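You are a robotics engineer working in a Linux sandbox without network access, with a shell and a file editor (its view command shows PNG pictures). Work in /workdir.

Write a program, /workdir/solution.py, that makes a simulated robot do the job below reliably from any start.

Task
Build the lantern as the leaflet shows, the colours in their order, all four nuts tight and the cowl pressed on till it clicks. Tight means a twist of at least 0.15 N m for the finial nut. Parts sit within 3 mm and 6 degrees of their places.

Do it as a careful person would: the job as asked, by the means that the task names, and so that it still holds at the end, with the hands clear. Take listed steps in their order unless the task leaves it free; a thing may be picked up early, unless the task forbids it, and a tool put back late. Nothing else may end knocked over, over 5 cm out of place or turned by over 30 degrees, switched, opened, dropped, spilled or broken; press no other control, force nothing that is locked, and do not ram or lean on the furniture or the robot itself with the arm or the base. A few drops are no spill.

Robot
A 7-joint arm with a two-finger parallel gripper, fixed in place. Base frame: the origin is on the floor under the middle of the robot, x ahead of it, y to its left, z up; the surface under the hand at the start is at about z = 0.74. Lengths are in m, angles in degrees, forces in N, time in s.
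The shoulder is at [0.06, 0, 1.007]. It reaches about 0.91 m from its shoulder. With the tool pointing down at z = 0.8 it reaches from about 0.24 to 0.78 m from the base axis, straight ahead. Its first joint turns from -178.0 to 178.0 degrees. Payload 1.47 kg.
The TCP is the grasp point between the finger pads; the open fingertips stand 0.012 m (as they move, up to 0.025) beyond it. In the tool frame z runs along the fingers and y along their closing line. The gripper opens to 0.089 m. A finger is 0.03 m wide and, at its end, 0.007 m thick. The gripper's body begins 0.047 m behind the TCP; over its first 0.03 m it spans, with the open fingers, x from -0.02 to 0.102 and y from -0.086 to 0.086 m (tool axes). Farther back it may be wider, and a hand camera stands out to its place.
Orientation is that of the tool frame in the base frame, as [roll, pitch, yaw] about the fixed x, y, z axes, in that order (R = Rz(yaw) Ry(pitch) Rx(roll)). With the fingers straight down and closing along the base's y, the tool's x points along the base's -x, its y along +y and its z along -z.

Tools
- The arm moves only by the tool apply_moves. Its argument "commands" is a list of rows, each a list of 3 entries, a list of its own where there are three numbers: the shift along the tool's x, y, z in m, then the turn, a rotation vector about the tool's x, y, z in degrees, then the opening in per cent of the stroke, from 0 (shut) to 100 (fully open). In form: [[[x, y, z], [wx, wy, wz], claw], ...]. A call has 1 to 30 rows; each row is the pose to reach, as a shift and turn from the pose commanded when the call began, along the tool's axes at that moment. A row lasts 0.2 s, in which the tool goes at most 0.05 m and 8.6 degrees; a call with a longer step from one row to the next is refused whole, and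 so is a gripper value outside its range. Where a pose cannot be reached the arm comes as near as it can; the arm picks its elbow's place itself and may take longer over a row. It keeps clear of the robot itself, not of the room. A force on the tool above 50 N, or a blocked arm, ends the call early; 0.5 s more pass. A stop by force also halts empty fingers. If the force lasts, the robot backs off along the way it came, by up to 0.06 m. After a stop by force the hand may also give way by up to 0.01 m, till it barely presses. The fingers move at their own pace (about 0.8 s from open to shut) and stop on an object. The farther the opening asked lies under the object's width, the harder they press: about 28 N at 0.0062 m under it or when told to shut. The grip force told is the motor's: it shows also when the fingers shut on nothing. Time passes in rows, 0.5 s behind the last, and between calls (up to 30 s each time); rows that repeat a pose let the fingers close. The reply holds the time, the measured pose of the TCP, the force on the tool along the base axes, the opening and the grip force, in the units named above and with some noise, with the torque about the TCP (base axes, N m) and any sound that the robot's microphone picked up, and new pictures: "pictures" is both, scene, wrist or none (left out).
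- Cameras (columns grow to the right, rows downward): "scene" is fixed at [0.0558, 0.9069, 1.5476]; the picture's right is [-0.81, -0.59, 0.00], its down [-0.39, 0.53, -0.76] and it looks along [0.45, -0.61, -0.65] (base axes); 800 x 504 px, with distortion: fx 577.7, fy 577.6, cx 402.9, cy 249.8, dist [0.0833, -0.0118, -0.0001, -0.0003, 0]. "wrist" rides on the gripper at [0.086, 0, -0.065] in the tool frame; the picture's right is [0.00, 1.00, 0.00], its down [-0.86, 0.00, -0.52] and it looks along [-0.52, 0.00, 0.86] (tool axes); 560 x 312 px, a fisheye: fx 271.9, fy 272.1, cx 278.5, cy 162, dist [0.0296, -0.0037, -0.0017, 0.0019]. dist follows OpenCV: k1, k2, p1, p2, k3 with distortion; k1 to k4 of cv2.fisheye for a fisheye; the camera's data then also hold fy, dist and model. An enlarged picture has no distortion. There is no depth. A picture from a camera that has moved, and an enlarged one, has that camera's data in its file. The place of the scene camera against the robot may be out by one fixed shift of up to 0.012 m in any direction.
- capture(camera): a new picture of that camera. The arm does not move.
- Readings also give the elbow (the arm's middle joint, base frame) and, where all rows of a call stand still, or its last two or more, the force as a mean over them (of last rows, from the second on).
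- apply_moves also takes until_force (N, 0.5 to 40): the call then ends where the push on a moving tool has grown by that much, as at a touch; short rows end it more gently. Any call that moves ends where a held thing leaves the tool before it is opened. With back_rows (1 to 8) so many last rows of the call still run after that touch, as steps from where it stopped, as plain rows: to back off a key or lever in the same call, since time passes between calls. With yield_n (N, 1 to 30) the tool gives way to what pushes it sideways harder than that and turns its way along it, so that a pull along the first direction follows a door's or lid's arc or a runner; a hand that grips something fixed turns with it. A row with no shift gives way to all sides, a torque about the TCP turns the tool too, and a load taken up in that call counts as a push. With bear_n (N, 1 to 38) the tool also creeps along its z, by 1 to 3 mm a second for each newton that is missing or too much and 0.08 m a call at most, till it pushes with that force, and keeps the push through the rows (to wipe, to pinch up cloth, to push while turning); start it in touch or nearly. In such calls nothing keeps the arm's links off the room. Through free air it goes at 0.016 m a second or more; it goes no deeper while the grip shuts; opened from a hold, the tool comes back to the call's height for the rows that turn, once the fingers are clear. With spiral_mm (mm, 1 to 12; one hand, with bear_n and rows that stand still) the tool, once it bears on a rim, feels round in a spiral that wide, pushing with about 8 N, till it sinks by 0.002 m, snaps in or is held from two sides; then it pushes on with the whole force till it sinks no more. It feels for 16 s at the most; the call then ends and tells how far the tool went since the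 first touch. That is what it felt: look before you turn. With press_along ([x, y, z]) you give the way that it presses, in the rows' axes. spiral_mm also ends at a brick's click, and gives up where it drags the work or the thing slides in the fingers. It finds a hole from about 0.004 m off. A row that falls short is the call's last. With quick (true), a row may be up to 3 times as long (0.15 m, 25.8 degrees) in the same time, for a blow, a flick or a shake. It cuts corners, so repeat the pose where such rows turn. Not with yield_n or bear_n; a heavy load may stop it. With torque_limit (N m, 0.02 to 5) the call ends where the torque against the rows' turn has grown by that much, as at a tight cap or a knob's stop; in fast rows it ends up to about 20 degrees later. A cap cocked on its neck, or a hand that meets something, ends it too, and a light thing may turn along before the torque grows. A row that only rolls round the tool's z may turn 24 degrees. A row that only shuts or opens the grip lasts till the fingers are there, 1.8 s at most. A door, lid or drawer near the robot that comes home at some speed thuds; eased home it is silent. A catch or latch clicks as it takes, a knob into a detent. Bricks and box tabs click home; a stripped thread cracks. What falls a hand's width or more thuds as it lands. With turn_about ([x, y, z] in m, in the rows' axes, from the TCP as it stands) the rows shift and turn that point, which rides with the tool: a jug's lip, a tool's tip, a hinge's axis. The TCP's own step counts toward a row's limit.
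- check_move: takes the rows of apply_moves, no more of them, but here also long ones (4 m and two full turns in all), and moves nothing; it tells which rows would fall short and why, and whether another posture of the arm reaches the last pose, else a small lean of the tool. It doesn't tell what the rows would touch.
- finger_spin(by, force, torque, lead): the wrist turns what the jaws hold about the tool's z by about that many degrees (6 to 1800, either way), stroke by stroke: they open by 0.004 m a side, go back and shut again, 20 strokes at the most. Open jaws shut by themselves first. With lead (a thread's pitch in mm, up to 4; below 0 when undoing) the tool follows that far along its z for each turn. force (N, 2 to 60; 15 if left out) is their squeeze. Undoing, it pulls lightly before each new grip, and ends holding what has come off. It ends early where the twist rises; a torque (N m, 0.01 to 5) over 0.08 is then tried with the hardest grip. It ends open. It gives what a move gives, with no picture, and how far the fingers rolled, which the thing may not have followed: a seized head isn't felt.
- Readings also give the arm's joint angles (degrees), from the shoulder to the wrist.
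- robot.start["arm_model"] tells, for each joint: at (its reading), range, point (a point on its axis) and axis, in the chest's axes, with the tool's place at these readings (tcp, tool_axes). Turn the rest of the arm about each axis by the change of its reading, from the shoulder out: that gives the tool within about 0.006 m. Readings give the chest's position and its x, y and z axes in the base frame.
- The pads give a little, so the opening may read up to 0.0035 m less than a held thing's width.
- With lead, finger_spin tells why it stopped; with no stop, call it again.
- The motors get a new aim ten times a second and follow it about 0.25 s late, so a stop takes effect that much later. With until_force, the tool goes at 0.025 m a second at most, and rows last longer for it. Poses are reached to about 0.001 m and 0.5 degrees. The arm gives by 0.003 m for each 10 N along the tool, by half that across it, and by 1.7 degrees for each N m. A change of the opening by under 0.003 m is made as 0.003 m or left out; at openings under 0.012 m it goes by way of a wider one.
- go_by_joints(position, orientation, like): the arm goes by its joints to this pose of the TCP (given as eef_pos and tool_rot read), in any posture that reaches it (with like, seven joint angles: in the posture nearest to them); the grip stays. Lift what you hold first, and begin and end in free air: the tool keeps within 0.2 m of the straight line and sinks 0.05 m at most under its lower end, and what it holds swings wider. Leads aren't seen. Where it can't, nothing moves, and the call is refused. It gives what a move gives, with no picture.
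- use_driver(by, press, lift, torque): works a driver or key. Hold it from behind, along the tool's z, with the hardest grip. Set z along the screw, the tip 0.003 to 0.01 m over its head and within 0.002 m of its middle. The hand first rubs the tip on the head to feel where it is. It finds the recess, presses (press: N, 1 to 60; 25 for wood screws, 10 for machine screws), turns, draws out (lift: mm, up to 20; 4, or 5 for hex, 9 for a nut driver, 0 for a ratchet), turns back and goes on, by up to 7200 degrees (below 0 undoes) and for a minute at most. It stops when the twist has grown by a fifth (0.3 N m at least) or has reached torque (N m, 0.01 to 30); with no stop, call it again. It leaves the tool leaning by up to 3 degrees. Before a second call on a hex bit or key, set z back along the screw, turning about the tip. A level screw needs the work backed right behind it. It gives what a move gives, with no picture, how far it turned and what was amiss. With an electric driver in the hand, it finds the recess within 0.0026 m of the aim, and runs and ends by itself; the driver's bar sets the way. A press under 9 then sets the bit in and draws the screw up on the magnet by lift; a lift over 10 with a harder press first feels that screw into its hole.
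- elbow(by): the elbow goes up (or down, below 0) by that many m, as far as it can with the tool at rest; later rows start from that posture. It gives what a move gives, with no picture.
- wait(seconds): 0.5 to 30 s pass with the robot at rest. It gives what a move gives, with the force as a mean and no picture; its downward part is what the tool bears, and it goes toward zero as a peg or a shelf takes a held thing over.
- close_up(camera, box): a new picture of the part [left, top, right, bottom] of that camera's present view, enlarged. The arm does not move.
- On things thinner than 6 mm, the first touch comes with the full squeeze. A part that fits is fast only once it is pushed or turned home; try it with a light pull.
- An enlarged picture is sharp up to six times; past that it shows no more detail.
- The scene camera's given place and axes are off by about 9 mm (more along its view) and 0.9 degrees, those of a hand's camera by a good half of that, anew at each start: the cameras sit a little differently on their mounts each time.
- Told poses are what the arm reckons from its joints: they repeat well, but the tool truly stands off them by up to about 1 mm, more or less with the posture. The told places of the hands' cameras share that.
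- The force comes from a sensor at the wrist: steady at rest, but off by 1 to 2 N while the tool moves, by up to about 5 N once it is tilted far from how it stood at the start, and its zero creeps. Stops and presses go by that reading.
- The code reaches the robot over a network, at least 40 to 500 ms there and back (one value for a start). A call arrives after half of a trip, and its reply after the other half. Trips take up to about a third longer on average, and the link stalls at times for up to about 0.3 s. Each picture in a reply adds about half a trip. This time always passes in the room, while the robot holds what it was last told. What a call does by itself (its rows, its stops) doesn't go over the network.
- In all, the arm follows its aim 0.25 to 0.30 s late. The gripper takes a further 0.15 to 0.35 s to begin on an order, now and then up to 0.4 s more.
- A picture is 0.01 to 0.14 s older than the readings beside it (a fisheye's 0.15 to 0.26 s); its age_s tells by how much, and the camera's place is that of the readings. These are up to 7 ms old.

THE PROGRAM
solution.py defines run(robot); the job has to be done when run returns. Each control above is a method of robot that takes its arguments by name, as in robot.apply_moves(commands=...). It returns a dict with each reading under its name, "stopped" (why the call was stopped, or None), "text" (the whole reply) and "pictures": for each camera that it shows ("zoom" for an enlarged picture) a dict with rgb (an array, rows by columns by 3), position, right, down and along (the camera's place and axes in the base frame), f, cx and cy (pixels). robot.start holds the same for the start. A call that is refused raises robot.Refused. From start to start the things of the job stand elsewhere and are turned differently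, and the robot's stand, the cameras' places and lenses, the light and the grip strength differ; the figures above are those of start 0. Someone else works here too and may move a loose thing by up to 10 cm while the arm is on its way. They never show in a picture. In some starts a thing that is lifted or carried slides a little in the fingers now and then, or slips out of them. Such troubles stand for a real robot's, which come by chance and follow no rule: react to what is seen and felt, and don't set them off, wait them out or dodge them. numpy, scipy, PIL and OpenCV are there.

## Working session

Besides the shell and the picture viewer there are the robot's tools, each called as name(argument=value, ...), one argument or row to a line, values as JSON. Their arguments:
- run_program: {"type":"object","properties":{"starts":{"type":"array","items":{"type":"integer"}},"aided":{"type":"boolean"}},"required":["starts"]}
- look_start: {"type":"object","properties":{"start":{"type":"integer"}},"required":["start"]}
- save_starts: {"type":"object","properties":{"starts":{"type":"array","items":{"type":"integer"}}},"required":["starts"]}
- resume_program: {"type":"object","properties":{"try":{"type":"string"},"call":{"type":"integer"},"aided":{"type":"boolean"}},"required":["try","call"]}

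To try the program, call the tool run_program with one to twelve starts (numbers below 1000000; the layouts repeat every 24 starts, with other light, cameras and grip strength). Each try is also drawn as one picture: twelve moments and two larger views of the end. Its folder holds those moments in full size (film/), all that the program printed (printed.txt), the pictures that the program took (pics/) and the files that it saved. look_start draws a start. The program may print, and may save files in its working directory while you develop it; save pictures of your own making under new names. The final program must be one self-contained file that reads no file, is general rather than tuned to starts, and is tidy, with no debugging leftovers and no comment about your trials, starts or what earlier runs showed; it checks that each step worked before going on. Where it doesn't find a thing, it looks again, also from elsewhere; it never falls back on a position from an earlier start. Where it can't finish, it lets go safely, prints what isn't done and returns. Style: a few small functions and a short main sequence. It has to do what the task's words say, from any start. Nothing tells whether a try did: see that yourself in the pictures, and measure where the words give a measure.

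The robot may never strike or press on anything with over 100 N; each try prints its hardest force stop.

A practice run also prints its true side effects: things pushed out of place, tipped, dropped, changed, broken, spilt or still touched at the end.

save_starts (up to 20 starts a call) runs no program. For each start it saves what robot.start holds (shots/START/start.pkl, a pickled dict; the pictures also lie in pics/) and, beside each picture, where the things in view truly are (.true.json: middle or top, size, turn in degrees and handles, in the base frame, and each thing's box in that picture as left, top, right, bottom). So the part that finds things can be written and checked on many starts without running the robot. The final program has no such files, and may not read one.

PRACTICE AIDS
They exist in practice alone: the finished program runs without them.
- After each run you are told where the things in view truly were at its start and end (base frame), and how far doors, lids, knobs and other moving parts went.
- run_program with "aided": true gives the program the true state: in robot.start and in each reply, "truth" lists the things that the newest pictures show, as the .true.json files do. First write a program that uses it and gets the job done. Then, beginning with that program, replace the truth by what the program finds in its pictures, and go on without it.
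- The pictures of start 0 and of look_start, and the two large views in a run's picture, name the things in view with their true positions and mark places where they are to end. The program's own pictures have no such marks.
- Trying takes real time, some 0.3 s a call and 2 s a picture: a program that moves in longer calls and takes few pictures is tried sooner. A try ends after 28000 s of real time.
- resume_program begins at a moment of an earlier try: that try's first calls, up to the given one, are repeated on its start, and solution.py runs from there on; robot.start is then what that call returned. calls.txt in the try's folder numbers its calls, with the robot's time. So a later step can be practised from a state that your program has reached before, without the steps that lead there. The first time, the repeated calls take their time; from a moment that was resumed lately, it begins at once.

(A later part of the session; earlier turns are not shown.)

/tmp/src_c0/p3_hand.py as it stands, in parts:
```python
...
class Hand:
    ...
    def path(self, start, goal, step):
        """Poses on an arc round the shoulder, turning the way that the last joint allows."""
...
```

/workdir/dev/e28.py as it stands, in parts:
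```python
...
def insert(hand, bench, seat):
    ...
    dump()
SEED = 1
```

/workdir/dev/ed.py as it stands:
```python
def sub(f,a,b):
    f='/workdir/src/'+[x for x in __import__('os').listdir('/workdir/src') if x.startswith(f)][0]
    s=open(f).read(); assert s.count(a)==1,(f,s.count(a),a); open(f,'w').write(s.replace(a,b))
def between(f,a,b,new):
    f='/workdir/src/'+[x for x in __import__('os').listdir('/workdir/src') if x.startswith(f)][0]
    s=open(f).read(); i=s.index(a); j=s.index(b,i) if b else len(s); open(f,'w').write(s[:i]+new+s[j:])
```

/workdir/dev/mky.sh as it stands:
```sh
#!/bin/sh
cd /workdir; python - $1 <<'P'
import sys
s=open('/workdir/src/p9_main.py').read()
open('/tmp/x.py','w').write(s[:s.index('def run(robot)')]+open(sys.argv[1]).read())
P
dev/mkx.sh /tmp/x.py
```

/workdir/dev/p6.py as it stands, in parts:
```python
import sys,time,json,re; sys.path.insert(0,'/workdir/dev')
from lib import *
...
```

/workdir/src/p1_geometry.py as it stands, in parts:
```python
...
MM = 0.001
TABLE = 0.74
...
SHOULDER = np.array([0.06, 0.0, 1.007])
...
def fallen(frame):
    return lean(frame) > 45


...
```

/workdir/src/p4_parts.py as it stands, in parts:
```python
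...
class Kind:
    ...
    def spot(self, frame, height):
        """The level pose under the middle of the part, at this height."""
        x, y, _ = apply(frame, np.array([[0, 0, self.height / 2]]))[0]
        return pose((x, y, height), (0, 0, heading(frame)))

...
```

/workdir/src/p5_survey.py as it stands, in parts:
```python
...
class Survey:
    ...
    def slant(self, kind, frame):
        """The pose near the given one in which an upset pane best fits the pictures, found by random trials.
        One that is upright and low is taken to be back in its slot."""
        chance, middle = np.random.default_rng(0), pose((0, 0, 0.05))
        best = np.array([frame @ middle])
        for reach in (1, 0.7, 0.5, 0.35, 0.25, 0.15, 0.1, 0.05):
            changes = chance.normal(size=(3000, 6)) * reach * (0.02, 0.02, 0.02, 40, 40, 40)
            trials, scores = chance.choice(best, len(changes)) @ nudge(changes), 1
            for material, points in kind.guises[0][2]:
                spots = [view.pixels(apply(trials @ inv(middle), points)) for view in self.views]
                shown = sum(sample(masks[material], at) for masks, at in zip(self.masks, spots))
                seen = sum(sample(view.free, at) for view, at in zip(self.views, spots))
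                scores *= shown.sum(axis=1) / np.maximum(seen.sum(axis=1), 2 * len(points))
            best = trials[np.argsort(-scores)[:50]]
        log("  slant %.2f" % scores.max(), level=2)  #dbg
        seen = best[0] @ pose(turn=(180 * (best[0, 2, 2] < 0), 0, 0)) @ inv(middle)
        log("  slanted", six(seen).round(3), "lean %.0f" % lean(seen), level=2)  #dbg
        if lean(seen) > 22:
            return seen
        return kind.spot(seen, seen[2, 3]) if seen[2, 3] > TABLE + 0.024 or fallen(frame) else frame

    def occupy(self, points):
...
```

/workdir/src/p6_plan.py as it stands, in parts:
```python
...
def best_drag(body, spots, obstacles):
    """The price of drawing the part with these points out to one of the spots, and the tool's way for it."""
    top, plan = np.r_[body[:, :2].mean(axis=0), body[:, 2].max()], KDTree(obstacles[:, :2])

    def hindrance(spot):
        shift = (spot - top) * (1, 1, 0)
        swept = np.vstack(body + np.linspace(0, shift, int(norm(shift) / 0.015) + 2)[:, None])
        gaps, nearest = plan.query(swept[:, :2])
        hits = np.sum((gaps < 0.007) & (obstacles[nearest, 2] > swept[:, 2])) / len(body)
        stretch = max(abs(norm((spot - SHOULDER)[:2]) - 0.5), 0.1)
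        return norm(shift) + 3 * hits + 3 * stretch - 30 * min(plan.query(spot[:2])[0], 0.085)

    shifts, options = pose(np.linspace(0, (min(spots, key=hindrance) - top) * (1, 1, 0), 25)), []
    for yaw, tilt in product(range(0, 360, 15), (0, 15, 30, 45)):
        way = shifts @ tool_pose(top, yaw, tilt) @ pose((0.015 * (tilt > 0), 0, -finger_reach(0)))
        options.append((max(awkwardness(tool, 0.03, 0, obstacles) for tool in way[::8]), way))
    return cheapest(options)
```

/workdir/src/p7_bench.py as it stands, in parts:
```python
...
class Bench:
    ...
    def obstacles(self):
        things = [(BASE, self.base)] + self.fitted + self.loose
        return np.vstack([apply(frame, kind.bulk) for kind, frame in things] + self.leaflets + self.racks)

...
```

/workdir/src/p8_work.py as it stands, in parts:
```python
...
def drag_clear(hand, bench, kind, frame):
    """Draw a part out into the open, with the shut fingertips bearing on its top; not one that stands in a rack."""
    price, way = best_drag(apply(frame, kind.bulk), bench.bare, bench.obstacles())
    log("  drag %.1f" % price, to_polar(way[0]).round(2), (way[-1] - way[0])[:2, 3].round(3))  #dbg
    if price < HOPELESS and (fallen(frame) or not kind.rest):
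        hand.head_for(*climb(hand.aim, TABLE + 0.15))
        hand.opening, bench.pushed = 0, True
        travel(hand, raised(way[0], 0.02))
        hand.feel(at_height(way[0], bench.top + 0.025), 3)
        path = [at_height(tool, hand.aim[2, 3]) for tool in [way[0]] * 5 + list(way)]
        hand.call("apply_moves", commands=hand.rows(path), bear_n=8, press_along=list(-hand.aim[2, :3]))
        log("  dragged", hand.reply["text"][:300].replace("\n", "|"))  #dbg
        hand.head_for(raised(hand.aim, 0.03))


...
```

run_program(
  starts=[88,89,92,93,94],
  aided=true,
)

```text
start 88: the program ran to its end; ended at 1310 s after 537 calls; force stops 0; side effects: none; picture: runs/065_start88/film.png
truly, at the start (base frame, m): candle socket middle [0.716, 0.047, 0.75], turned -44.0 degrees; votive candle middle [0.412, -0.367, 0.767], turned -93.0 degrees; corner post middle [0.665, -0.089, 0.818], turned -89.0 degrees; blue pane middle [0.641, 0.327, 0.802], turned -100.0 degrees; corner post middle [0.666, -0.149, 0.818], turned -89.0 degrees; yellow pane middle [0.542, 0.345, 0.802], turned -100.0 degrees; corner post middle [0.668, -0.209, 0.818], turned -89.0 degrees; red pane middle [0.69, 0.318, 0.802], turned -100.0 degrees; corner post middle [0.669, -0.269, 0.818], turned -89.0 degrees; green pane middle [0.591, 0.336, 0.802], turned -100.0 degrees; lantern roof middle [0.52, 0.513, 0.766], turned -8.0 degrees; finial nut middle [0.548, -0.1, 0.749], turned 133.0 degrees; finial nut middle [0.591, -0.05, 0.749], turned 111.0 degrees; finial nut middle [0.416, 0.175, 0.749], turned -61.0 degrees; finial nut middle [0.755, -0.333, 0.749], turned -34.0 degrees; chimney cowl middle [0.544, -0.183, 0.753], turned -165.0 degrees
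truly, at the end (base frame, m): candle socket middle [0.55, 0.1, 0.764], turned -45.0 degrees; votive candle middle [0.55, 0.101, 0.785], turned -33.0 degrees; corner post middle [0.598, 0.148, 0.807], turned 0.0 degrees; blue pane middle [0.42, 0.384, 0.802], turned -98.0 degrees; corner post middle [0.598, 0.052, 0.807], turned 0.0 degrees; yellow pane middle [0.319, 0.391, 0.802], turned -98.0 degrees; corner post middle [0.502, 0.148, 0.807], turned 0.0 degrees; red pane middle [0.468, 0.378, 0.802], turned -98.0 degrees; corner post middle [0.502, 0.052, 0.807], turned -90.0 degrees; green pane middle [0.404, 0.296, 0.761], turned -98.0 degrees; lantern roof middle [0.52, 0.513, 0.766], turned -8.0 degrees; finial nut middle [0.548, -0.1, 0.749], turned 133.0 degrees; finial nut middle [0.591, -0.05, 0.749], turned 111.0 degrees; finial nut middle [0.416, 0.175, 0.749], turned -61.0 degrees; finial nut middle [0.755, -0.333, 0.749], turned -34.0 degrees; chimney cowl middle [0.544, -0.183, 0.753], turned -165.0 degrees

start 89: the program ran to its end; ended at 1210 s after 656 calls; force stops 0; side effects: none; picture: runs/065_start89/film.png
truly, at the start (base frame, m): candle socket middle [0.406, -0.06, 0.75], turned -9.0 degrees; votive candle middle [0.417, 0.206, 0.767], turned 42.0 degrees; corner post middle [0.692, 0.117, 0.818], turned -113.0 degrees; blue pane middle [0.471, 0.451, 0.802], turned -81.0 degrees; corner post middle [0.669, 0.061, 0.818], turned -113.0 degrees; yellow pane middle [0.372, 0.436, 0.802], turned -81.0 degrees; corner post middle [0.645, 0.006, 0.818], turned -113.0 degrees; red pane middle [0.521, 0.459, 0.802], turned -81.0 degrees; corner post middle [0.622, -0.049, 0.818], turned -113.0 degrees; green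 pane middle [0.422, 0.444, 0.802], turned -81.0 degrees; lantern roof middle [0.542, 0.681, 0.766], turned 104.0 degrees; finial nut middle [0.676, 0.239, 0.749], turned 104.0 degrees; finial nut middle [0.369, 0.279, 0.749], turned 115.0 degrees; finial nut middle [0.451, -0.195, 0.749], turned -11.0 degrees; finial nut middle [0.733, -0.187, 0.749], turned -163.0 degrees; chimney cowl middle [0.532, -0.134, 0.753], turned -64.0 degrees
truly, at the end (base frame, m): candle socket middle [0.551, 0.249, 0.764], turned 13.0 degrees; votive candle middle [0.551, 0.248, 0.785], turned -21.0 degrees; corner post middle [0.502, 0.202, 0.807], turned -90.0 degrees; blue pane middle [0.471, 0.451, 0.802], turned -81.0 degrees; corner post middle [0.502, 0.298, 0.807], turned -177.0 degrees; yellow pane middle [0.525, 0.255, 0.804], turned -149.0 degrees; corner post middle [0.598, 0.202, 0.807], turned 177.0 degrees; red pane middle [0.598, 0.251, 0.809], turned -90.0 degrees; corner post middle [0.598, 0.298, 0.807], turned 180.0 degrees; green pane middle [0.55, 0.299, 0.809], turned 0.0 degrees; lantern roof middle [0.542, 0.681, 0.766], turned 104.0 degrees; finial nut middle [0.676, 0.239, 0.749], turned 104.0 degrees; finial nut middle [0.369, 0.279, 0.749], turned 115.0 degrees; finial nut middle [0.451, -0.195, 0.749], turned -11.0 degrees; finial nut middle [0.733, -0.187, 0.749], turned -163.0 degrees; chimney cowl middle [0.532, -0.134, 0.753], turned -64.0 degrees

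start 92: the program ran to its end; ended at 1806 s after 785 calls; force stops 0; side effects: none; picture: runs/065_start92/film.png
truly, at the start (base frame, m): candle socket middle [0.827, -0.072, 0.75], turned 79.0 degrees; votive candle middle [0.468, 0.04, 0.767], turned -96.0 degrees; corner post middle [0.611, -0.057, 0.818], turned -82.0 degrees; blue pane middle [0.634, 0.313, 0.802], turned -85.0 degrees; corner post middle [0.619, -0.117, 0.818], turned -82.0 degrees; yellow pane middle [0.534, 0.305, 0.802], turned -85.0 degrees; corner post middle [0.627, -0.176, 0.818], turned -82.0 degrees; red pane middle [0.684, 0.317, 0.802], turned -85.0 degrees; corner post middle [0.635, -0.236, 0.818], turned -82.0 degrees; green pane middle [0.584, 0.309, 0.802], turned -85.0 degrees; lantern roof middle [0.637, 0.525, 0.766], turned -54.0 degrees; finial nut middle [0.743, 0.135, 0.749], turned -17.0 degrees; finial nut middle [0.466, -0.075, 0.749], turned -39.0 degrees; finial nut middle [0.525, -0.101, 0.749], turned 5.0 degrees; finial nut middle [0.507, -0.354, 0.749], turned 82.0 degrees; chimney cowl middle [0.441, -0.339, 0.753], turned -9.0 degrees
truly, at the end (base frame, m): corner post middle [0.648, 0.148, 0.807], turned -1.0 degrees; blue pane middle [0.628, 0.342, 0.802], turned -98.0 degrees; corner post middle [0.648, 0.052, 0.807], turned 0.0 degrees; yellow pane middle [0.456, 0.419, 0.742], turned -166.0 degrees; corner post middle [0.552, 0.148, 0.807], turned 1.0 degrees; red pane middle [0.648, 0.099, 0.809], turned -90.0 degrees; corner post middle [0.552, 0.052, 0.807], turned -90.0 degrees; green pane middle [0.6, 0.148, 0.809], turned 0.0 degrees; lantern roof middle [0.637, 0.525, 0.766], turned -54.0 degrees; finial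 nut middle [0.751, 0.128, 0.749], turned -15.0 degrees; finial nut middle [0.466, -0.075, 0.749], turned -39.0 degrees; finial nut middle [0.525, -0.101, 0.749], turned 5.0 degrees; finial nut middle [0.507, -0.354, 0.749], turned 82.0 degrees; chimney cowl middle [0.441, -0.339, 0.753], turned -9.0 degrees; slotted block middle [0.604, 0.347, 0.756], turned -98.0 degrees

start 93: the program ran to its end; ended at 1549 s after 780 calls; force stops 0; side effects: none; picture: runs/065_start93/film.png
truly, at the start (base frame, m): candle socket middle [0.203, 0.702, 0.75], turned -82.0 degrees; votive candle middle [0.462, 0.433, 0.767], turned -70.0 degrees; corner post middle [0.427, 0.55, 0.818], turned 6.0 degrees; blue pane middle [0.014, 0.595, 0.802], turned -9.0 degrees; corner post middle [0.487, 0.555, 0.818], turned 6.0 degrees; yellow pane middle [-0.001, 0.496, 0.802], turned -9.0 degrees; corner post middle [0.547, 0.561, 0.818], turned 6.0 degrees; red pane middle [0.022, 0.644, 0.802], turned -9.0 degrees; corner post middle [0.606, 0.567, 0.818], turned 6.0 degrees; green pane middle [0.006, 0.546, 0.802], turned -9.0 degrees; lantern roof middle [-0.215, 0.51, 0.766], turned 58.0 degrees; finial nut middle [0.481, 0.692, 0.749], turned -66.0 degrees; finial nut middle [0.391, 0.383, 0.749], turned -99.0 degrees; finial nut middle [0.317, 0.421, 0.749], turned 98.0 degrees; finial nut middle [0.534, 0.345, 0.749], turned -31.0 degrees; chimney cowl middle [0.239, 0.361, 0.753], turned -29.0 degrees
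truly, at the end (base frame, m): candle socket middle [0.199, 0.501, 0.764], turned -82.0 degrees; votive candle middle [0.199, 0.5, 0.785], turned -40.0 degrees; corner post middle [0.152, 0.548, 0.807], turned 90.0 degrees; blue pane middle [0.199, 0.452, 0.809], turned -180.0 degrees; corner post middle [0.248, 0.548, 0.807], turned 87.0 degrees; yellow pane middle [0.247, 0.5, 0.809], turned -90.0 degrees; corner post middle [0.152, 0.452, 0.807], turned 90.0 degrees; red pane middle [0.2, 0.548, 0.809], turned 180.0 degrees; corner post middle [0.248, 0.452, 0.807], turned -1.0 degrees; green pane middle [0.152, 0.5, 0.809], turned -90.0 degrees; lantern roof middle [-0.215, 0.51, 0.766], turned 58.0 degrees; finial nut middle [0.481, 0.692, 0.749], turned -66.0 degrees; finial nut middle [0.391, 0.383, 0.749], turned -99.0 degrees; finial nut middle [0.317, 0.421, 0.749], turned 98.0 degrees; finial nut middle [0.534, 0.345, 0.749], turned -31.0 degrees; chimney cowl middle [0.239, 0.361, 0.753], turned -29.0 degrees

start 94: the program ran to its end; ended at 1513 s after 650 calls; force stops 0; side effects: none; picture: runs/065_start94/film.png
truly, at the start (base frame, m): candle socket middle [0.437, 0.022, 0.75], turned -81.0 degrees; votive candle middle [0.461, 0.141, 0.767], turned -157.0 degrees; corner post middle [0.763, 0.032, 0.818], turned -86.0 degrees; blue pane middle [0.65, 0.313, 0.802], turned -103.0 degrees; corner post middle [0.767, -0.028, 0.818], turned -86.0 degrees; yellow pane middle [0.553, 0.336, 0.802], turned -103.0 degrees; corner post middle [0.772, -0.088, 0.818], turned -86.0 degrees; red pane middle [0.699, 0.302, 0.802], turned -103.0 degrees; corner post middle [0.776, -0.148, 0.818], turned -86.0 degrees; green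 pane middle [0.602, 0.325, 0.802], turned -103.0 degrees; lantern roof middle [0.693, 0.539, 0.766], turned 100.0 degrees; finial nut middle [0.478, -0.132, 0.749], turned -99.0 degrees; finial nut middle [0.553, 0.021, 0.749], turned -173.0 degrees; finial nut middle [0.641, -0.199, 0.749], turned 178.0 degrees; finial nut middle [0.551, -0.272, 0.749], turned -53.0 degrees; chimney cowl middle [0.662, -0.125, 0.753], turned -66.0 degrees
truly, at the end (base frame, m): candle socket middle [0.6, 0.15, 0.764], turned -80.0 degrees; votive candle middle [0.6, 0.15, 0.785], turned -142.0 degrees; corner post middle [0.648, 0.198, 0.807], turned -91.0 degrees; blue pane middle [0.654, 0.313, 0.802], turned -103.0 degrees; corner post middle [0.648, 0.102, 0.807], turned -91.0 degrees; yellow pane middle [0.481, 0.274, 0.758], turned -143.0 degrees; corner post middle [0.552, 0.198, 0.807], turned -89.0 degrees; red pane middle [0.648, 0.149, 0.809], turned 90.0 degrees; corner post middle [0.552, 0.102, 0.807], turned -90.0 degrees; green pane middle [0.6, 0.198, 0.809], turned -1.0 degrees; lantern roof middle [0.693, 0.539, 0.766], turned 100.0 degrees; finial nut middle [0.478, -0.132, 0.749], turned -99.0 degrees; finial nut middle [0.553, 0.021, 0.749], turned -173.0 degrees; finial nut middle [0.641, -0.199, 0.749], turned 178.0 degrees; finial nut middle [0.551, -0.272, 0.749], turned -53.0 degrees; chimney cowl middle [0.662, -0.125, 0.753], turned -66.0 degrees
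```

```bash
cd /workdir && python dev/pd.py 065 | sed 's/ | near [0-9.]* e[0-9.]*//g; s/insp [0-9.]* e[0-9.]* | //g; s/ green pane\| red pane\| yellow pane\| blue pane//g' | cut -c1-170
```

```text
== 065_start88
GREEN PANE
    DROP 2/11
    [0.609,0.283,0.813]34 | g111.0 r-36 t20 l146 | drag 0.2 [0.118 -0.201] | hand cannot get at
    ..x8
    LOST
== 065_start89
GREEN PANE
    DROP 9/14
    [0.521,0.335,0.787]21 | g14.2 r-114 t20 l21 | seat 7.1 | x | d6 -6.2 | pressed -0.4 | DONE
RED PANE
    DROP 4/7
    [0.56,0.557,0.781]90 | is not where it was seen
    [0.56,0.557,0.781]90 | g22.6 r-55 t30 l35 | has been moved
    [0.56,0.557,0.781]90 | is not where it was seen
    ..x3
    [0.56,0.557,0.781]90 | g102.6 r40 t25 l90 | drag 3.2 [0.214 -0.318] | hand cannot get at
    [0.58,0.536,0.742]90 | g64.4 r57 t30 l89 | park 33.1 | g28.1 r-147 t-30 l91 | seat 20.1 | d6 -6.1 | pressed -0.3 | DONE
YELLOW PANE
    DROP 10/14
    [0.525,0.255,0.804]29 | no was found
    ..x8
    LOST
== 065_start92
GREEN PANE
    DROP 1/13
    [0.587,0.27,0.782]81 | g75.8 r-24 t15 l101 | park 32.4 | g28.9 r-2 t60 l91 | seat 10.9 | d6 -2.4 | pressed 0.9 | DONE
RED PANE
    DROP 0/6
    [0.726,0.204,0.742]90 | g82.1 r-48 t20 l92 | was not gripped
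    [0.738,0.216,0.742]90 | g67.1 r-47 t20 l92 | park 31.9 | g45.6 r-2 t-30 l90 | seat 21.1 | x | d6 -10. | pressed 0.8 | DONE
YELLOW PANE
    DROP 5/14
    [0.569,0.214,0.79]0 | g0.1 r35 t0 l0 | seat 0.0 | x | x | x | x | x | x | x | x | x | x | x | x | x | does not go into its seat
    ..x1
    [0.542,0.233,0.766]72 | g125.1 r-70 t0 l72 | drag 0.0 [-0.079 0.026] | hand cannot get at
    ..x6
    LOST
== 065_start93
GREEN PANE
    DROP 7/11
    [0.087,0.569,0.762]91 | g113.0 r173 t0 l89 | drag 5.1 [-0.037 -0.198] | hand cannot get at
    ..x2
    [0.061,0.408,0.759]72 | g60.0 r-13 t0 l109 | park 31.9 | g29.2 r-160 t-30 l92 | arm does not get there
    [0.014,0.371,0.742]90 | g31.3 r-160 t-30 l92 | seat 12.6 | d6 -10.8 | pressed -0.3 | DONE
RED PANE
    DROP 12/23
    [0.126,0.591,0.79]0 | is not where it was seen
    ..x6
    [0.126,0.591,0.79]0 | g8.0 r-9 t-15 l0 | seat 2.1 | d6 0.9 | DONE
YELLOW PANE
    DROP 6/11
    [0.08,0.501,0.76]89 | g113.0 r173 t0 l91 | drag 0.2 [-0.029 -0.13 ] | hand cannot get at
    [0.055,0.404,0.742]90 | g18.3 r143 t-30 l90 | seat 11.2 | d6 -7.5 | pressed 0.0 | DONE
BLUE PANE
    DROP 15/23
    [-0.088,0.34,0.742]90 | is not where it was seen
    [-0.088,0.34,0.742]90 | g34.8 r19 t-25 l88 | seat 24.2 | d6 -10.7 | pressed -0.4 | DONE
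== 065_start94
GREEN PANE
    DROP 0/11
    [0.621,0.291,0.812]33 | g21.0 r-42 t5 l33 | seat 8.1 | x | d6 -5.6 | pressed 0.4 | DONE
RED PANE
    DROP 3/5
    [0.763,0.227,0.742]90 | g90.1 r18 t15 l91 | park 31.4 | g42.8 r-4 t60 l89 | seat 21.9 | x | x | x | d6 -4.2 | pressed 0.4 | DONE
YELLOW PANE
    DROP 0/11
    [0.489,0.276,0.76]90 | g106.4 r-78 t20 l90 | drag 0.0 [-0.044 -0.014] | hand cannot get at
    ..x8
    LOST
```

```bash
cd /workdir && python - <<'P'
import sys; sys.path.insert(0,'/workdir/dev')
from ed import *
sub('p5','''        return kind.spot(seen, seen[2, 3]) if seen[2, 3] > TABLE + 0.024 or fallen(frame) else frame
''','''        in_slot = 0.007 < seen[2, 3] - TABLE < 0.024 and not fallen(frame)
        return frame if in_slot else kind.spot(seen, seen[2, 3])
''')
sub('p5','''        """The pose near the given one in which an upset pane best fits the pictures, found by random trials.
        One that is upright and low is taken to be back in its slot."""''','''        """The pose near the given one in which an upset pane best fits the pictures, found by random trials."""''')
sub('p8','(fallen(frame) or not kind.rest):','(abs(frame[2, 2]) < 0.7 or not kind.rest):')
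sub('p6','''    """The price of drawing the part with these points out to one of the spots, and the tool's way for it."""
    top, plan = np.r_[body[:, :2].mean(axis=0), body[:, 2].max()], KDTree(obstacles[:, :2])
''','''    """The price of drawing the part with these points out to one of the spots, and the tool's way for it.
    The way should not lead down the part's own slope, where the fingers would slide off."""
    top, plan = np.r_[body[:, :2].mean(axis=0), body[:, 2].max()], KDTree(obstacles[:, :2])
    slope = np.linalg.lstsq((body - top)[:, :2], body[:, 2], rcond=None)[0]
''')
sub('p6','''        stretch = max(abs(norm((spot - SHOULDER)[:2]) - 0.5), 0.1)
        return norm(shift) + 3 * hits + 3 * stretch - 30 * min(plan.query(spot[:2])[0], 0.085)
''','''        stretch = max(abs(norm((spot - SHOULDER)[:2]) - 0.5), 0.1)
        descent = max(-slope @ shift[:2] / (norm(shift) + MM), 0.15)
        return norm(shift) + 3 * (hits + stretch + 2 * descent) - 30 * min(plan.query(spot[:2])[0], 0.085)
''')
P
sed -i 's/^SEED = 1/SEED = 1/' dev/e28.py; python dev/p6.py 065_start92 065_start93 | cut -c1-140; dev/mky.sh dev/e28.py
```

```text
065_start92 yel ('[0.569, 0.214, 0.79]', '0') 0.22 [ 9. 18. 12.] l0   slant 0.60 0.742 lean 2 [1. 4. 2.]
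065_start93 red ('[0.126, 0.591, 0.79]', '0') 0.17 [-372. -287.  -34.] l90   slant 0.13 0.741 lean 83 [-375. -196.  -43.]
```

run_program(
  starts=[94,84,85,86],
  aided=true,
)

```text
start 94: the program ran to its end; ended at 1485 s after 634 calls; force stops 0; side effects: lantern yellow was dropped, not set down; lantern blue was dropped, not set down; lantern red was dropped, not set down; lantern green was dropped, not set down; picture: runs/066_start94/film.png
truly, at the start (base frame, m): candle socket middle [0.437, 0.022, 0.75], turned -81.0 degrees; votive candle middle [0.461, 0.141, 0.767], turned -157.0 degrees; corner post middle [0.763, 0.032, 0.818], turned -86.0 degrees; blue pane middle [0.65, 0.313, 0.802], turned -103.0 degrees; corner post middle [0.767, -0.028, 0.818], turned -86.0 degrees; yellow pane middle [0.553, 0.336, 0.802], turned -103.0 degrees; corner post middle [0.772, -0.088, 0.818], turned -86.0 degrees; red pane middle [0.699, 0.302, 0.802], turned -103.0 degrees; corner post middle [0.776, -0.148, 0.818], turned -86.0 degrees; green pane middle [0.602, 0.325, 0.802], turned -103.0 degrees; lantern roof middle [0.693, 0.539, 0.766], turned 100.0 degrees; finial nut middle [0.478, -0.132, 0.749], turned -99.0 degrees; finial nut middle [0.553, 0.021, 0.749], turned -173.0 degrees; finial nut middle [0.641, -0.199, 0.749], turned 178.0 degrees; finial nut middle [0.551, -0.272, 0.749], turned -53.0 degrees; chimney cowl middle [0.662, -0.125, 0.753], turned -66.0 degrees
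truly, at the end (base frame, m): candle socket middle [0.6, 0.149, 0.764], turned -66.0 degrees; votive candle middle [0.6, 0.15, 0.785], turned -142.0 degrees; corner post middle [0.648, 0.198, 0.807], turned -90.0 degrees; blue pane middle [0.553, 0.15, 0.809], turned 90.0 degrees; corner post middle [0.649, 0.102, 0.807], turned -90.0 degrees; yellow pane middle [0.601, 0.102, 0.809], turned -180.0 degrees; corner post middle [0.552, 0.198, 0.807], turned -90.0 degrees; red pane middle [0.648, 0.15, 0.809], turned 91.0 degrees; corner post middle [0.552, 0.102, 0.807], turned -91.0 degrees; green pane middle [0.6, 0.197, 0.809], turned 0.0 degrees; lantern roof middle [0.693, 0.539, 0.766], turned 100.0 degrees; finial nut middle [0.478, -0.132, 0.749], turned -99.0 degrees; finial nut middle [0.553, 0.021, 0.749], turned -173.0 degrees; finial nut middle [0.641, -0.199, 0.749], turned 178.0 degrees; finial nut middle [0.551, -0.272, 0.749], turned -53.0 degrees; chimney cowl middle [0.662, -0.125, 0.753], turned -66.0 degrees

start 84: the program ran to its end; ended at 772 s after 363 calls; force stops 0; side effects: none; picture: runs/066_start84/film.png
truly, at the start (base frame, m): candle socket middle [0.535, 0.037, 0.75], turned 12.0 degrees; votive candle middle [0.62, 0.024, 0.767], turned 68.0 degrees; corner post middle [0.734, 0.027, 0.818], turned -78.0 degrees; blue pane middle [0.645, 0.395, 0.802], turned -90.0 degrees; corner post middle [0.747, -0.032, 0.818], turned -78.0 degrees; yellow pane middle [0.545, 0.395, 0.802], turned -90.0 degrees; corner post middle [0.76, -0.09, 0.818], turned -78.0 degrees; red pane middle [0.695, 0.395, 0.802], turned -90.0 degrees; corner post middle [0.773, -0.149, 0.818], turned -78.0 degrees; green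 pane middle [0.595, 0.395, 0.802], turned -90.0 degrees; lantern roof middle [0.61, 0.599, 0.766], turned -142.0 degrees; finial nut middle [0.49, 0.266, 0.749], turned 131.0 degrees; finial nut middle [0.537, 0.29, 0.749], turned -92.0 degrees; finial nut middle [0.613, -0.092, 0.749], turned 79.0 degrees; finial nut middle [0.714, -0.241, 0.749], turned 162.0 degrees; chimney cowl middle [0.588, -0.222, 0.753], turned 146.0 degrees
truly, at the end (base frame, m): candle socket middle [0.651, 0.2, 0.764], turned 13.0 degrees; votive candle middle [0.65, 0.201, 0.785], turned 53.0 degrees; corner post middle [0.698, 0.248, 0.807], turned 0.0 degrees; blue pane middle [0.654, 0.403, 0.802], turned -86.0 degrees; corner post middle [0.698, 0.152, 0.807], turned 0.0 degrees; yellow pane middle [0.554, 0.395, 0.802], turned -86.0 degrees; corner post middle [0.602, 0.248, 0.807], turned -90.0 degrees; red pane middle [0.707, 0.411, 0.802], turned -86.0 degrees; corner post middle [0.602, 0.152, 0.807], turned -90.0 degrees; green pane middle [0.724, 0.318, 0.759], turned 97.0 degrees; lantern roof middle [0.61, 0.599, 0.766], turned -142.0 degrees; finial nut middle [0.49, 0.266, 0.749], turned 131.0 degrees; finial nut middle [0.537, 0.29, 0.749], turned -92.0 degrees; finial nut middle [0.613, -0.092, 0.749], turned 79.0 degrees; finial nut middle [0.714, -0.241, 0.749], turned 162.0 degrees; chimney cowl middle [0.588, -0.222, 0.753], turned 146.0 degrees

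start 85: the program ran to its end; ended at 1282 s after 578 calls; force stops 1, the hardest at 50 N; side effects: lantern blue was dropped, not set down; lantern green was dropped, not set down; lantern red was dropped, not set down; lantern yellow was dropped, not set down; picture: runs/066_start85/film.png
truly, at the start (base frame, m): candle socket middle [0.365, 0.311, 0.75], turned 170.0 degrees; votive candle middle [0.286, 0.035, 0.767], turned -31.0 degrees; corner post middle [0.687, 0.083, 0.818], turned -83.0 degrees; blue pane middle [0.489, 0.432, 0.802], turned -78.0 degrees; corner post middle [0.695, 0.023, 0.818], turned -83.0 degrees; yellow pane middle [0.391, 0.412, 0.802], turned -78.0 degrees; corner post middle [0.703, -0.036, 0.818], turned -83.0 degrees; red pane middle [0.538, 0.443, 0.802], turned -78.0 degrees; corner post middle [0.71, -0.096, 0.818], turned -83.0 degrees; green pane middle [0.44, 0.422, 0.802], turned -78.0 degrees; lantern roof middle [0.595, 0.611, 0.766], turned 12.0 degrees; finial nut middle [0.511, 0.086, 0.749], turned 125.0 degrees; finial nut middle [0.647, 0.181, 0.749], turned 36.0 degrees; finial nut middle [0.371, 0.114, 0.749], turned -121.0 degrees; finial nut middle [0.495, -0.032, 0.749], turned -141.0 degrees; chimney cowl middle [0.367, 0.04, 0.753], turned 0.0 degrees
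truly, at the end (base frame, m): candle socket middle [0.5, 0.2, 0.764], turned 74.0 degrees; votive candle middle [0.5, 0.2, 0.785], turned -30.0 degrees; corner post middle [0.548, 0.248, 0.807], turned -178.0 degrees; blue pane middle [0.452, 0.201, 0.809], turned -90.0 degrees; corner post middle [0.549, 0.152, 0.807], turned 0.0 degrees; yellow pane middle [0.501, 0.152, 0.809], turned 180.0 degrees; corner post middle [0.452, 0.248, 0.807], turned 1.0 degrees; red pane middle [0.548, 0.2, 0.809], turned -90.0 degrees; corner post middle [0.452, 0.152, 0.807], turned -91.0 degrees; green pane middle [0.5, 0.247, 0.809], turned 180.0 degrees; lantern roof middle [0.595, 0.611, 0.766], turned 12.0 degrees; finial nut middle [0.511, 0.086, 0.749], turned 125.0 degrees; finial nut middle [0.647, 0.181, 0.749], turned 36.0 degrees; finial nut middle [0.371, 0.114, 0.749], turned -121.0 degrees; finial nut middle [0.495, -0.032, 0.749], turned -141.0 degrees; chimney cowl middle [0.367, 0.04, 0.753], turned 0.0 degrees

start 86: the program ran to its end; ended at 1314 s after 646 calls; force stops 0; side effects: none; picture: runs/066_start86/film.png
truly, at the start (base frame, m): candle socket middle [0.333, 0.311, 0.75], turned -143.0 degrees; votive candle middle [0.329, 0.224, 0.767], turned -116.0 degrees; corner post middle [0.691, 0.132, 0.818], turned -89.0 degrees; blue pane middle [0.482, 0.424, 0.802], turned -87.0 degrees; corner post middle [0.692, 0.072, 0.818], turned -89.0 degrees; yellow pane middle [0.382, 0.419, 0.802], turned -87.0 degrees; corner post middle [0.692, 0.012, 0.818], turned -89.0 degrees; red pane middle [0.532, 0.427, 0.802], turned -87.0 degrees; corner post middle [0.693, -0.048, 0.818], turned -89.0 degrees; green pane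 middle [0.432, 0.421, 0.802], turned -87.0 degrees; lantern roof middle [0.484, 0.658, 0.766], turned -84.0 degrees; finial nut middle [0.625, -0.093, 0.749], turned -17.0 degrees; finial nut middle [0.525, -0.147, 0.749], turned 31.0 degrees; finial nut middle [0.505, -0.062, 0.749], turned 96.0 degrees; finial nut middle [0.426, 0.046, 0.749], turned -179.0 degrees; chimney cowl middle [0.425, -0.086, 0.753], turned -172.0 degrees
truly, at the end (base frame, m): candle socket middle [0.5, 0.25, 0.764], turned 127.0 degrees; votive candle middle [0.499, 0.25, 0.785], turned -146.0 degrees; corner post middle [0.452, 0.202, 0.807], turned -90.0 degrees; blue pane middle [0.482, 0.425, 0.802], turned -86.0 degrees; corner post middle [0.452, 0.298, 0.807], turned -179.0 degrees; yellow pane middle [0.382, 0.419, 0.802], turned -86.0 degrees; corner post middle [0.548, 0.297, 0.807], turned -179.0 degrees; red pane middle [0.544, 0.353, 0.82], turned -87.0 degrees; corner post middle [0.548, 0.202, 0.807], turned -90.0 degrees; green pane middle [0.499, 0.298, 0.809], turned 0.0 degrees; lantern roof middle [0.484, 0.658, 0.766], turned -84.0 degrees; finial nut middle [0.625, -0.093, 0.749], turned -17.0 degrees; finial nut middle [0.525, -0.147, 0.749], turned 31.0 degrees; finial nut middle [0.505, -0.062, 0.749], turned 96.0 degrees; finial nut middle [0.426, 0.046, 0.749], turned -179.0 degrees; chimney cowl middle [0.425, -0.086, 0.753], turned -172.0 degrees
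```

```bash
cd /workdir && python dev/pd.py 066 | sed 's/ | near [0-9.]* e[0-9.]*//g; s/insp [0-9.]* e[0-9.]* | //g; s/ green pane\| red pane\| yellow pane\| blue pane//g' | cut -c1-170; grep -n -B6 -A2 "above 50\|over 50\|50 N" runs/066_start85/log2.txt | cut -c1-200 | head -30
```

```text
== 066_start84
GREEN PANE
    DROP 7/12
    [0.711,0.339,0.778]90 | g141.8 r-19 t10 l90 | drag 31.6 [0.027 0.012] | hand cannot get at
    ..x8
    LOST
== 066_start85
GREEN PANE
    DROP 4/14
    [0.423,0.305,0.753]90 | g113.1 r177 t0 l91 | drag 2.6 [0.218 0.067] | hand cannot get at
    [0.555,0.327,0.749]82 | g72.9 r41 t15 l100 | park 32.3 | g18.2 r-1 t-25 l90 | seat 11.4 | d6 -10.2 | pressed 0.2 | DONE
RED PANE
    DROP 4/8
    [0.516,0.333,0.758]73 | g129.0 r-104 t0 l73 | drag 0.1 [0.125 0.039] | hand cannot get at
    [0.541,0.336,0.748]83 | g77.9 r-94 t-15 l83 | park 30.9 | g30.5 r-1 t-25 l89 | seat 24.9 | d6 -6.8 | pressed 0.2 | DONE
YELLOW PANE
    DROP 8/14
    [0.594,0.289,0.753]90 | g124.7 r-80 t15 l90 | drag 4.7 [0.082 -0.025] | hand cannot get at
    [0.664,0.272,0.742]90 | g62.6 r-71 t-20 l91 | park 32.0 | g18.3 r-1 t-25 l90 | seat 11.6 | x | x | x | x | x | x | x | x | x | d6 -12. | pressed 0.1 | DONE
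BLUE PANE
    DROP 4/8
    [0.571,0.328,0.742]90 | g61.1 r57 t5 l90 | park 30.5 | g28.3 r-1 t-25 l90 | seat 22.8 | d6 -6. | pressed 0.3 | DONE
== 066_start86
GREEN PANE
    DROP 8/13
    [0.522,0.353,0.781]90 | is not where it was seen
    [0.522,0.353,0.781]90 | g178.1 r14 t15 l90 | drag 16.3 [0.302 -0.029] | hand cannot get at
    ..x1
    [0.683,0.325,0.742]90 | g60.0 r17 t0 l90 | park 30.0 | g60.0 r6 t0 l90 | park 30.0 | g60.0 r7 t0 l90 | park 30.0 | insp 0.81 e1.
    [0.573,0.07,0.742]90 | g60.0 r6 t0 l90 | park 30.0 | arm was stopped: stopped in row 7: held 
    [0.543,0.063,0.742]90 | g40.2 r4 t60 l91 | seat 10.3 | d6 -3.7 | pressed -0.3 | DONE
RED PANE
    DROP 0/6
    [0.544,0.353,0.82]7 | g101.8 r-53 t15 l24 | drag 1.5 [-0.272 0.125] | hand cannot get at
    [0.544,0.353,0.82]7 | g13.8 r-52 t10 l36 | has been moved
    [0.544,0.353,0.82]7 | is not where it was seen
    [0.544,0.353,0.82]7 | g4.6 r37 t20 l0 | was not gripped
    [0.544,0.353,0.82]7 | g11.7 r-52 t10 l32 | has been moved
    [0.544,0.353,0.82]7 | is not where it was seen
    [0.544,0.353,0.82]7 | g16.4 r-54 t20 l34 | has been moved
    [0.544,0.353,0.82]7 | is not where it was seen
    ..x1
    LOST
== 066_start94
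GREEN PANE
    g0.9 r46 t0 l0 | arm was stopped: stopped in row 6: held 
    [0.602,0.325,0.802]0 | g0.8 r46 t0 l0 | arm was stopped: stopped in row 6: held 
    DROP 0/11
    [0.625,0.3,0.812]32 | g24.6 r-42 t-5 l32 | seat 4.6 | d6 -7.2 | pressed 0.6 | DONE
RED PANE
    DROP 3/5
    [0.714,0.17,0.752]79 | g60.5 r-19 t5 l101 | park 31.6 | g41.4 r-3 t60 l90 | seat 22.3 | d6 -3.3 | pressed 0.4 | DONE
YELLOW PANE
    DROP 0/11
    [0.601,0.255,0.772]100 | g140.4 r64 t-10 l100 | drag 3.9 [-0.156 0.008] | hand cannot get at
    ..x3
    [0.463,0.304,0.742]90 | g17.4 r89 t-30 l89 | seat 8.8 | x | d6 -11.5 | pressed 0.7 | DONE
BLUE PANE
    DROP 2/5
    [0.519,0.447,0.742]90 | g18.6 r-56 t60 l89 | seat 9.0 | x | d6 -7.9 | pressed 0.4 | DONE
284-    move [395.  365.2 951. ] [0.1, -0.4, -0.3] 0.0281  
285-    miss [ 0.02  0.27  0.6   0.   -0.07  0.02]
286-    move [421.1 311.5 959.8] [0.2, -0.5, -0.3] 0.0  
287-    move [423.2 304.9 809.9] [0.1, -0.7, -0.4] 0.0  
288-    miss [-0.05  0.31  0.93  0.   -0.   -0.1 ]
289-    move [423.4 305.5 782.8] [-0.2, -0.3, 0.3] 0.0 stopped in row 10: the force on the tool changed by as much as was asked; the commanded po 
290:    [166] apply_moves {'bear_n': 8, 'press_along': [np.float64(1.3223975476886226e-17), np.float64(-1.2246469402963723e-16), np.float64(1.0)]} t: 393.4 | eef_pos: [0.5795, 0.3524, 0.7721] | tool_r
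291-  dragged t: 393.4|eef_pos: [0.5795, 0.3524, 0.7721]|tool_rot: [179.9, -0.4, -30.0]|wrist_force: [0.4, 0.4, 2.7]|torque: [0.07, 0.03, -0.01]|width: 0.0|finger_force: 0.1|joint angles: [29.8, 43.9,
292-    move [578.4 352.  802. ] [0.0, -0.5, -0.5] 0.0  
--
374-  closed 0.0828 27.8 [1.9, -1.4, 2.0]
375-    move [ 602.7 -140.7  802.8] [0.0, -0.9, -2.1] 0.0828  
376-    miss [ 0.05 -0.24 -0.45 -0.03 -0.3  -0.07]
377-    move [ 544.2  142.8 1016.3] [1.0, 0.2, -1.8] 0.0828  
378-    move [ 500.8  229.4 1016.2] [1.5, 0.4, -2.6] 0.0828  
379-    miss [ 0.47 -0.14 -0.25 -0.01  0.15 -0.04]
380:    [228] elbow {'by': 0.3} t: 515.9 | eef_pos: [0.5007, 0.2295, 1.0161] | tool_rot: [179.9, -65.1, 89.9] | wrist_force: [1.5, 0.6, -2.7] | torque: [0.19, 0.11, 0.21] | width: 0.0828 | finger_forc
381-    move [501.2 228.8 964. ] [1.8, 0.4, -2.8] 0.0828  
382-    miss [-1.12  0.26 -0.17 -0.02 -0.25 -0.14]
383-  edge #63 [230] [501.6 247.2 880.3] sup 0.00 t 518 err [0.4 0.4 0.3] tilt 179/0 dyaw 89.8
384-  seat price 11.4 [27.49  0.5   0.88 62.32 64.95]
385-    move [ 501.2  229.1 1015.3] [1.8, 0.4, -2.8] 0.0828  
386-    miss [-0.47  0.26 -0.14 -0.01  0.15  0.  ]
387:    [232] elbow {'by': 0.3} t: 521.1 | eef_pos: [0.5011, 0.2292, 1.0153] | tool_rot: [-180.0, -65.1, 89.8] | wrist_force: [1.8, 0.4, -3.0] | torque: [0.22, 0.12, 0.25] | width: 0.0828 | finger_for
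388-    move [500.7 229.9 964.8] [1.5, 0.2, -2.5] 0.0828  
389-    miss [ 0.07 -0.25  0.49  0.09 -0.35 -0.1 ]
--
400-    miss [-0.1   0.   -0.39 -0.01 -0.02  0.05]
401-    move [ 501.8  248.7 1010.9] [0.2, -0.5, -0.7] 0.0  
402-    miss [ 0.49  0.67 -0.76  0.1   0.    0.03]
```

```bash
cd /workdir && cat final.sh && ./final.sh && wc -l solution.py && awk 'length>120' solution.py | wc -l && grep -n "log(\|note(hand\|Spy\|#dbg" solution.py | head; python3 -m pyflakes solution.py 2>&1 | head; grep -n "stopped" runs/066_start85/log2.txt | head -20
```

```text
#!/bin/sh
cd /workdir; cat $(ls src/p[1-9]_*) | grep -v '#dbg$' > solution.py; python -m py_compile solution.py
1388 solution.py
0
625:    return np.log(cv2.GaussianBlur(view.rgb + np.float32(8), (0, 0), 0.7))
python3.13: No module named pyflakes
73:    move [501.  199.5 786.6] [0.0, 0.0, -1.0] 0.0444 stopped in row 7: the force on the tool changed by as much as was asked; the commanded pos 
75:    move [501.  199.7 785.7] [0.1, -0.2, -0.6] 0.0439 stopped in row 3: the force on the tool changed by as much as was asked; the commanded pos 
98:    move [501.1 200.4 807.7] [-0.2, -0.3, 0.5] 0.0365 stopped in row 13: the force on the tool changed by as much as was asked; the commanded po 
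100:    move [501.1 200.4 807.7] [-0.6, -0.5, 0.6] 0.0365 stopped in row 4: the force on the tool changed by as much as was asked; the commanded pos 
108:    move [500.5 199.7 807.6] [-0.5, -0.4, 0.7] 0.0365 stopped in row 12: the force on the tool changed by as much as was asked; the commanded po 
131:    move [549.9 248.2 971.8] [-0.2, -0.1, 0.3] 0.0199 stopped in row 28: the force on the tool changed by as much as was asked; the commanded po 
137:    move [550.7 248.4 971.6] [0.0, -0.2, 0.3] 0.0199 stopped in row 28: the force on the tool changed by as much as was asked; the commanded po 
143:    move [550.  249.2 971.6] [-0.1, 0.0, -0.4] 0.0199 stopped in row 29: the force on the tool changed by as much as was asked; the commanded po 
151:    move [548.7 248.  851.6] [0.1, -0.2, -0.2] 0.0199 stopped in row 9: the force on the tool changed by as much as was asked; the commanded pos 
176:    move [548.9 151.7 851.3] [-1.0, -0.1, 0.0] 0.0199 stopped in row 9: the force on the tool changed by as much as was asked; the commanded pos 
201:    move [452.8 248.1 851.3] [-1.2, -0.2, -0.1] 0.0199 stopped in row 9: the force on the tool changed by as much as was asked; the commanded pos 
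226:    move [453.3 151.6 851.1] [-0.2, -0.1, -0.1] 0.0199 stopped in row 9: the force on the tool changed by as much as was asked; the commanded pos 
289:    move [423.4 305.5 782.8] [-0.2, -0.3, 0.3] 0.0 stopped in row 10: the force on the tool changed by as much as was asked; the commanded po 
290:    [166] apply_moves {'bear_n': 8, 'press_along': [np.float64(1.3223975476886226e-17), np.float64(-1.2246469402963723e-16), np.float64(1.0)]} t: 393.4 | eef_pos: [0.5795, 0.3524, 0.7721] | tool_rot: [179.9, -0.4, -30.0] | wrist_force: [0.4, 0.4, 2.7] | torque: [0.07, 0.03, -0.01] | width: 0.0 | finger_force: 0.1 | joint angles: [29.8, 43.9, 5.8, 86.7, -5.8, 49.6, 67.7] | elbow: [0.2669, 0.124, 1.1818] | joints allow a turn about the tool's z of: [130.0, -270.0] | chest position: [0.0, 0.0001, 1.0072] | chest axes: [[1.0, 0.0, 0.0001], [0.0, 1.0, 0.0], [-0.0001, 0.0, 1.0]] | stops so far: 1, the hardest at 50 N | stopped in row 25: the force on the tool passed its limit at 50 N (the readings are from after the stop); the commanded pose is now the measured one
393:    move [501.2 229.1 873.8] [1.5, -0.2, -2.9] 0.0828 stopped in row 18: the force on the tool changed by as much as was asked; the commanded po 
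404:    move [501.6 248.7 883.2] [0.0, -0.6, 0.2] 0.0 stopped in row 24: the force on the tool changed by as much as was asked; the commanded po 
470:    move [517.1 331.9 788.7] [-0.1, -0.5, -0.5] 0.0 stopped in row 10: the force on the tool changed by as much as was asked; the commanded po 
574:    move [530.4 199.2 876.5] [1.0, 0.8, -2.7] 0.0828 stopped in row 17: the force on the tool changed by as much as was asked; the commanded po 
585:    move [548.9 199.9 883.3] [0.3, -1.0, 0.0] 0.0 stopped in row 24: the force on the tool changed by as much as was asked; the commanded po 
646:    move [596.6 289.8 782.2] [0.6, -0.6, -0.1] 0.0 stopped in row 9: the force on the tool changed by as much as was asked; the commanded pos 
```

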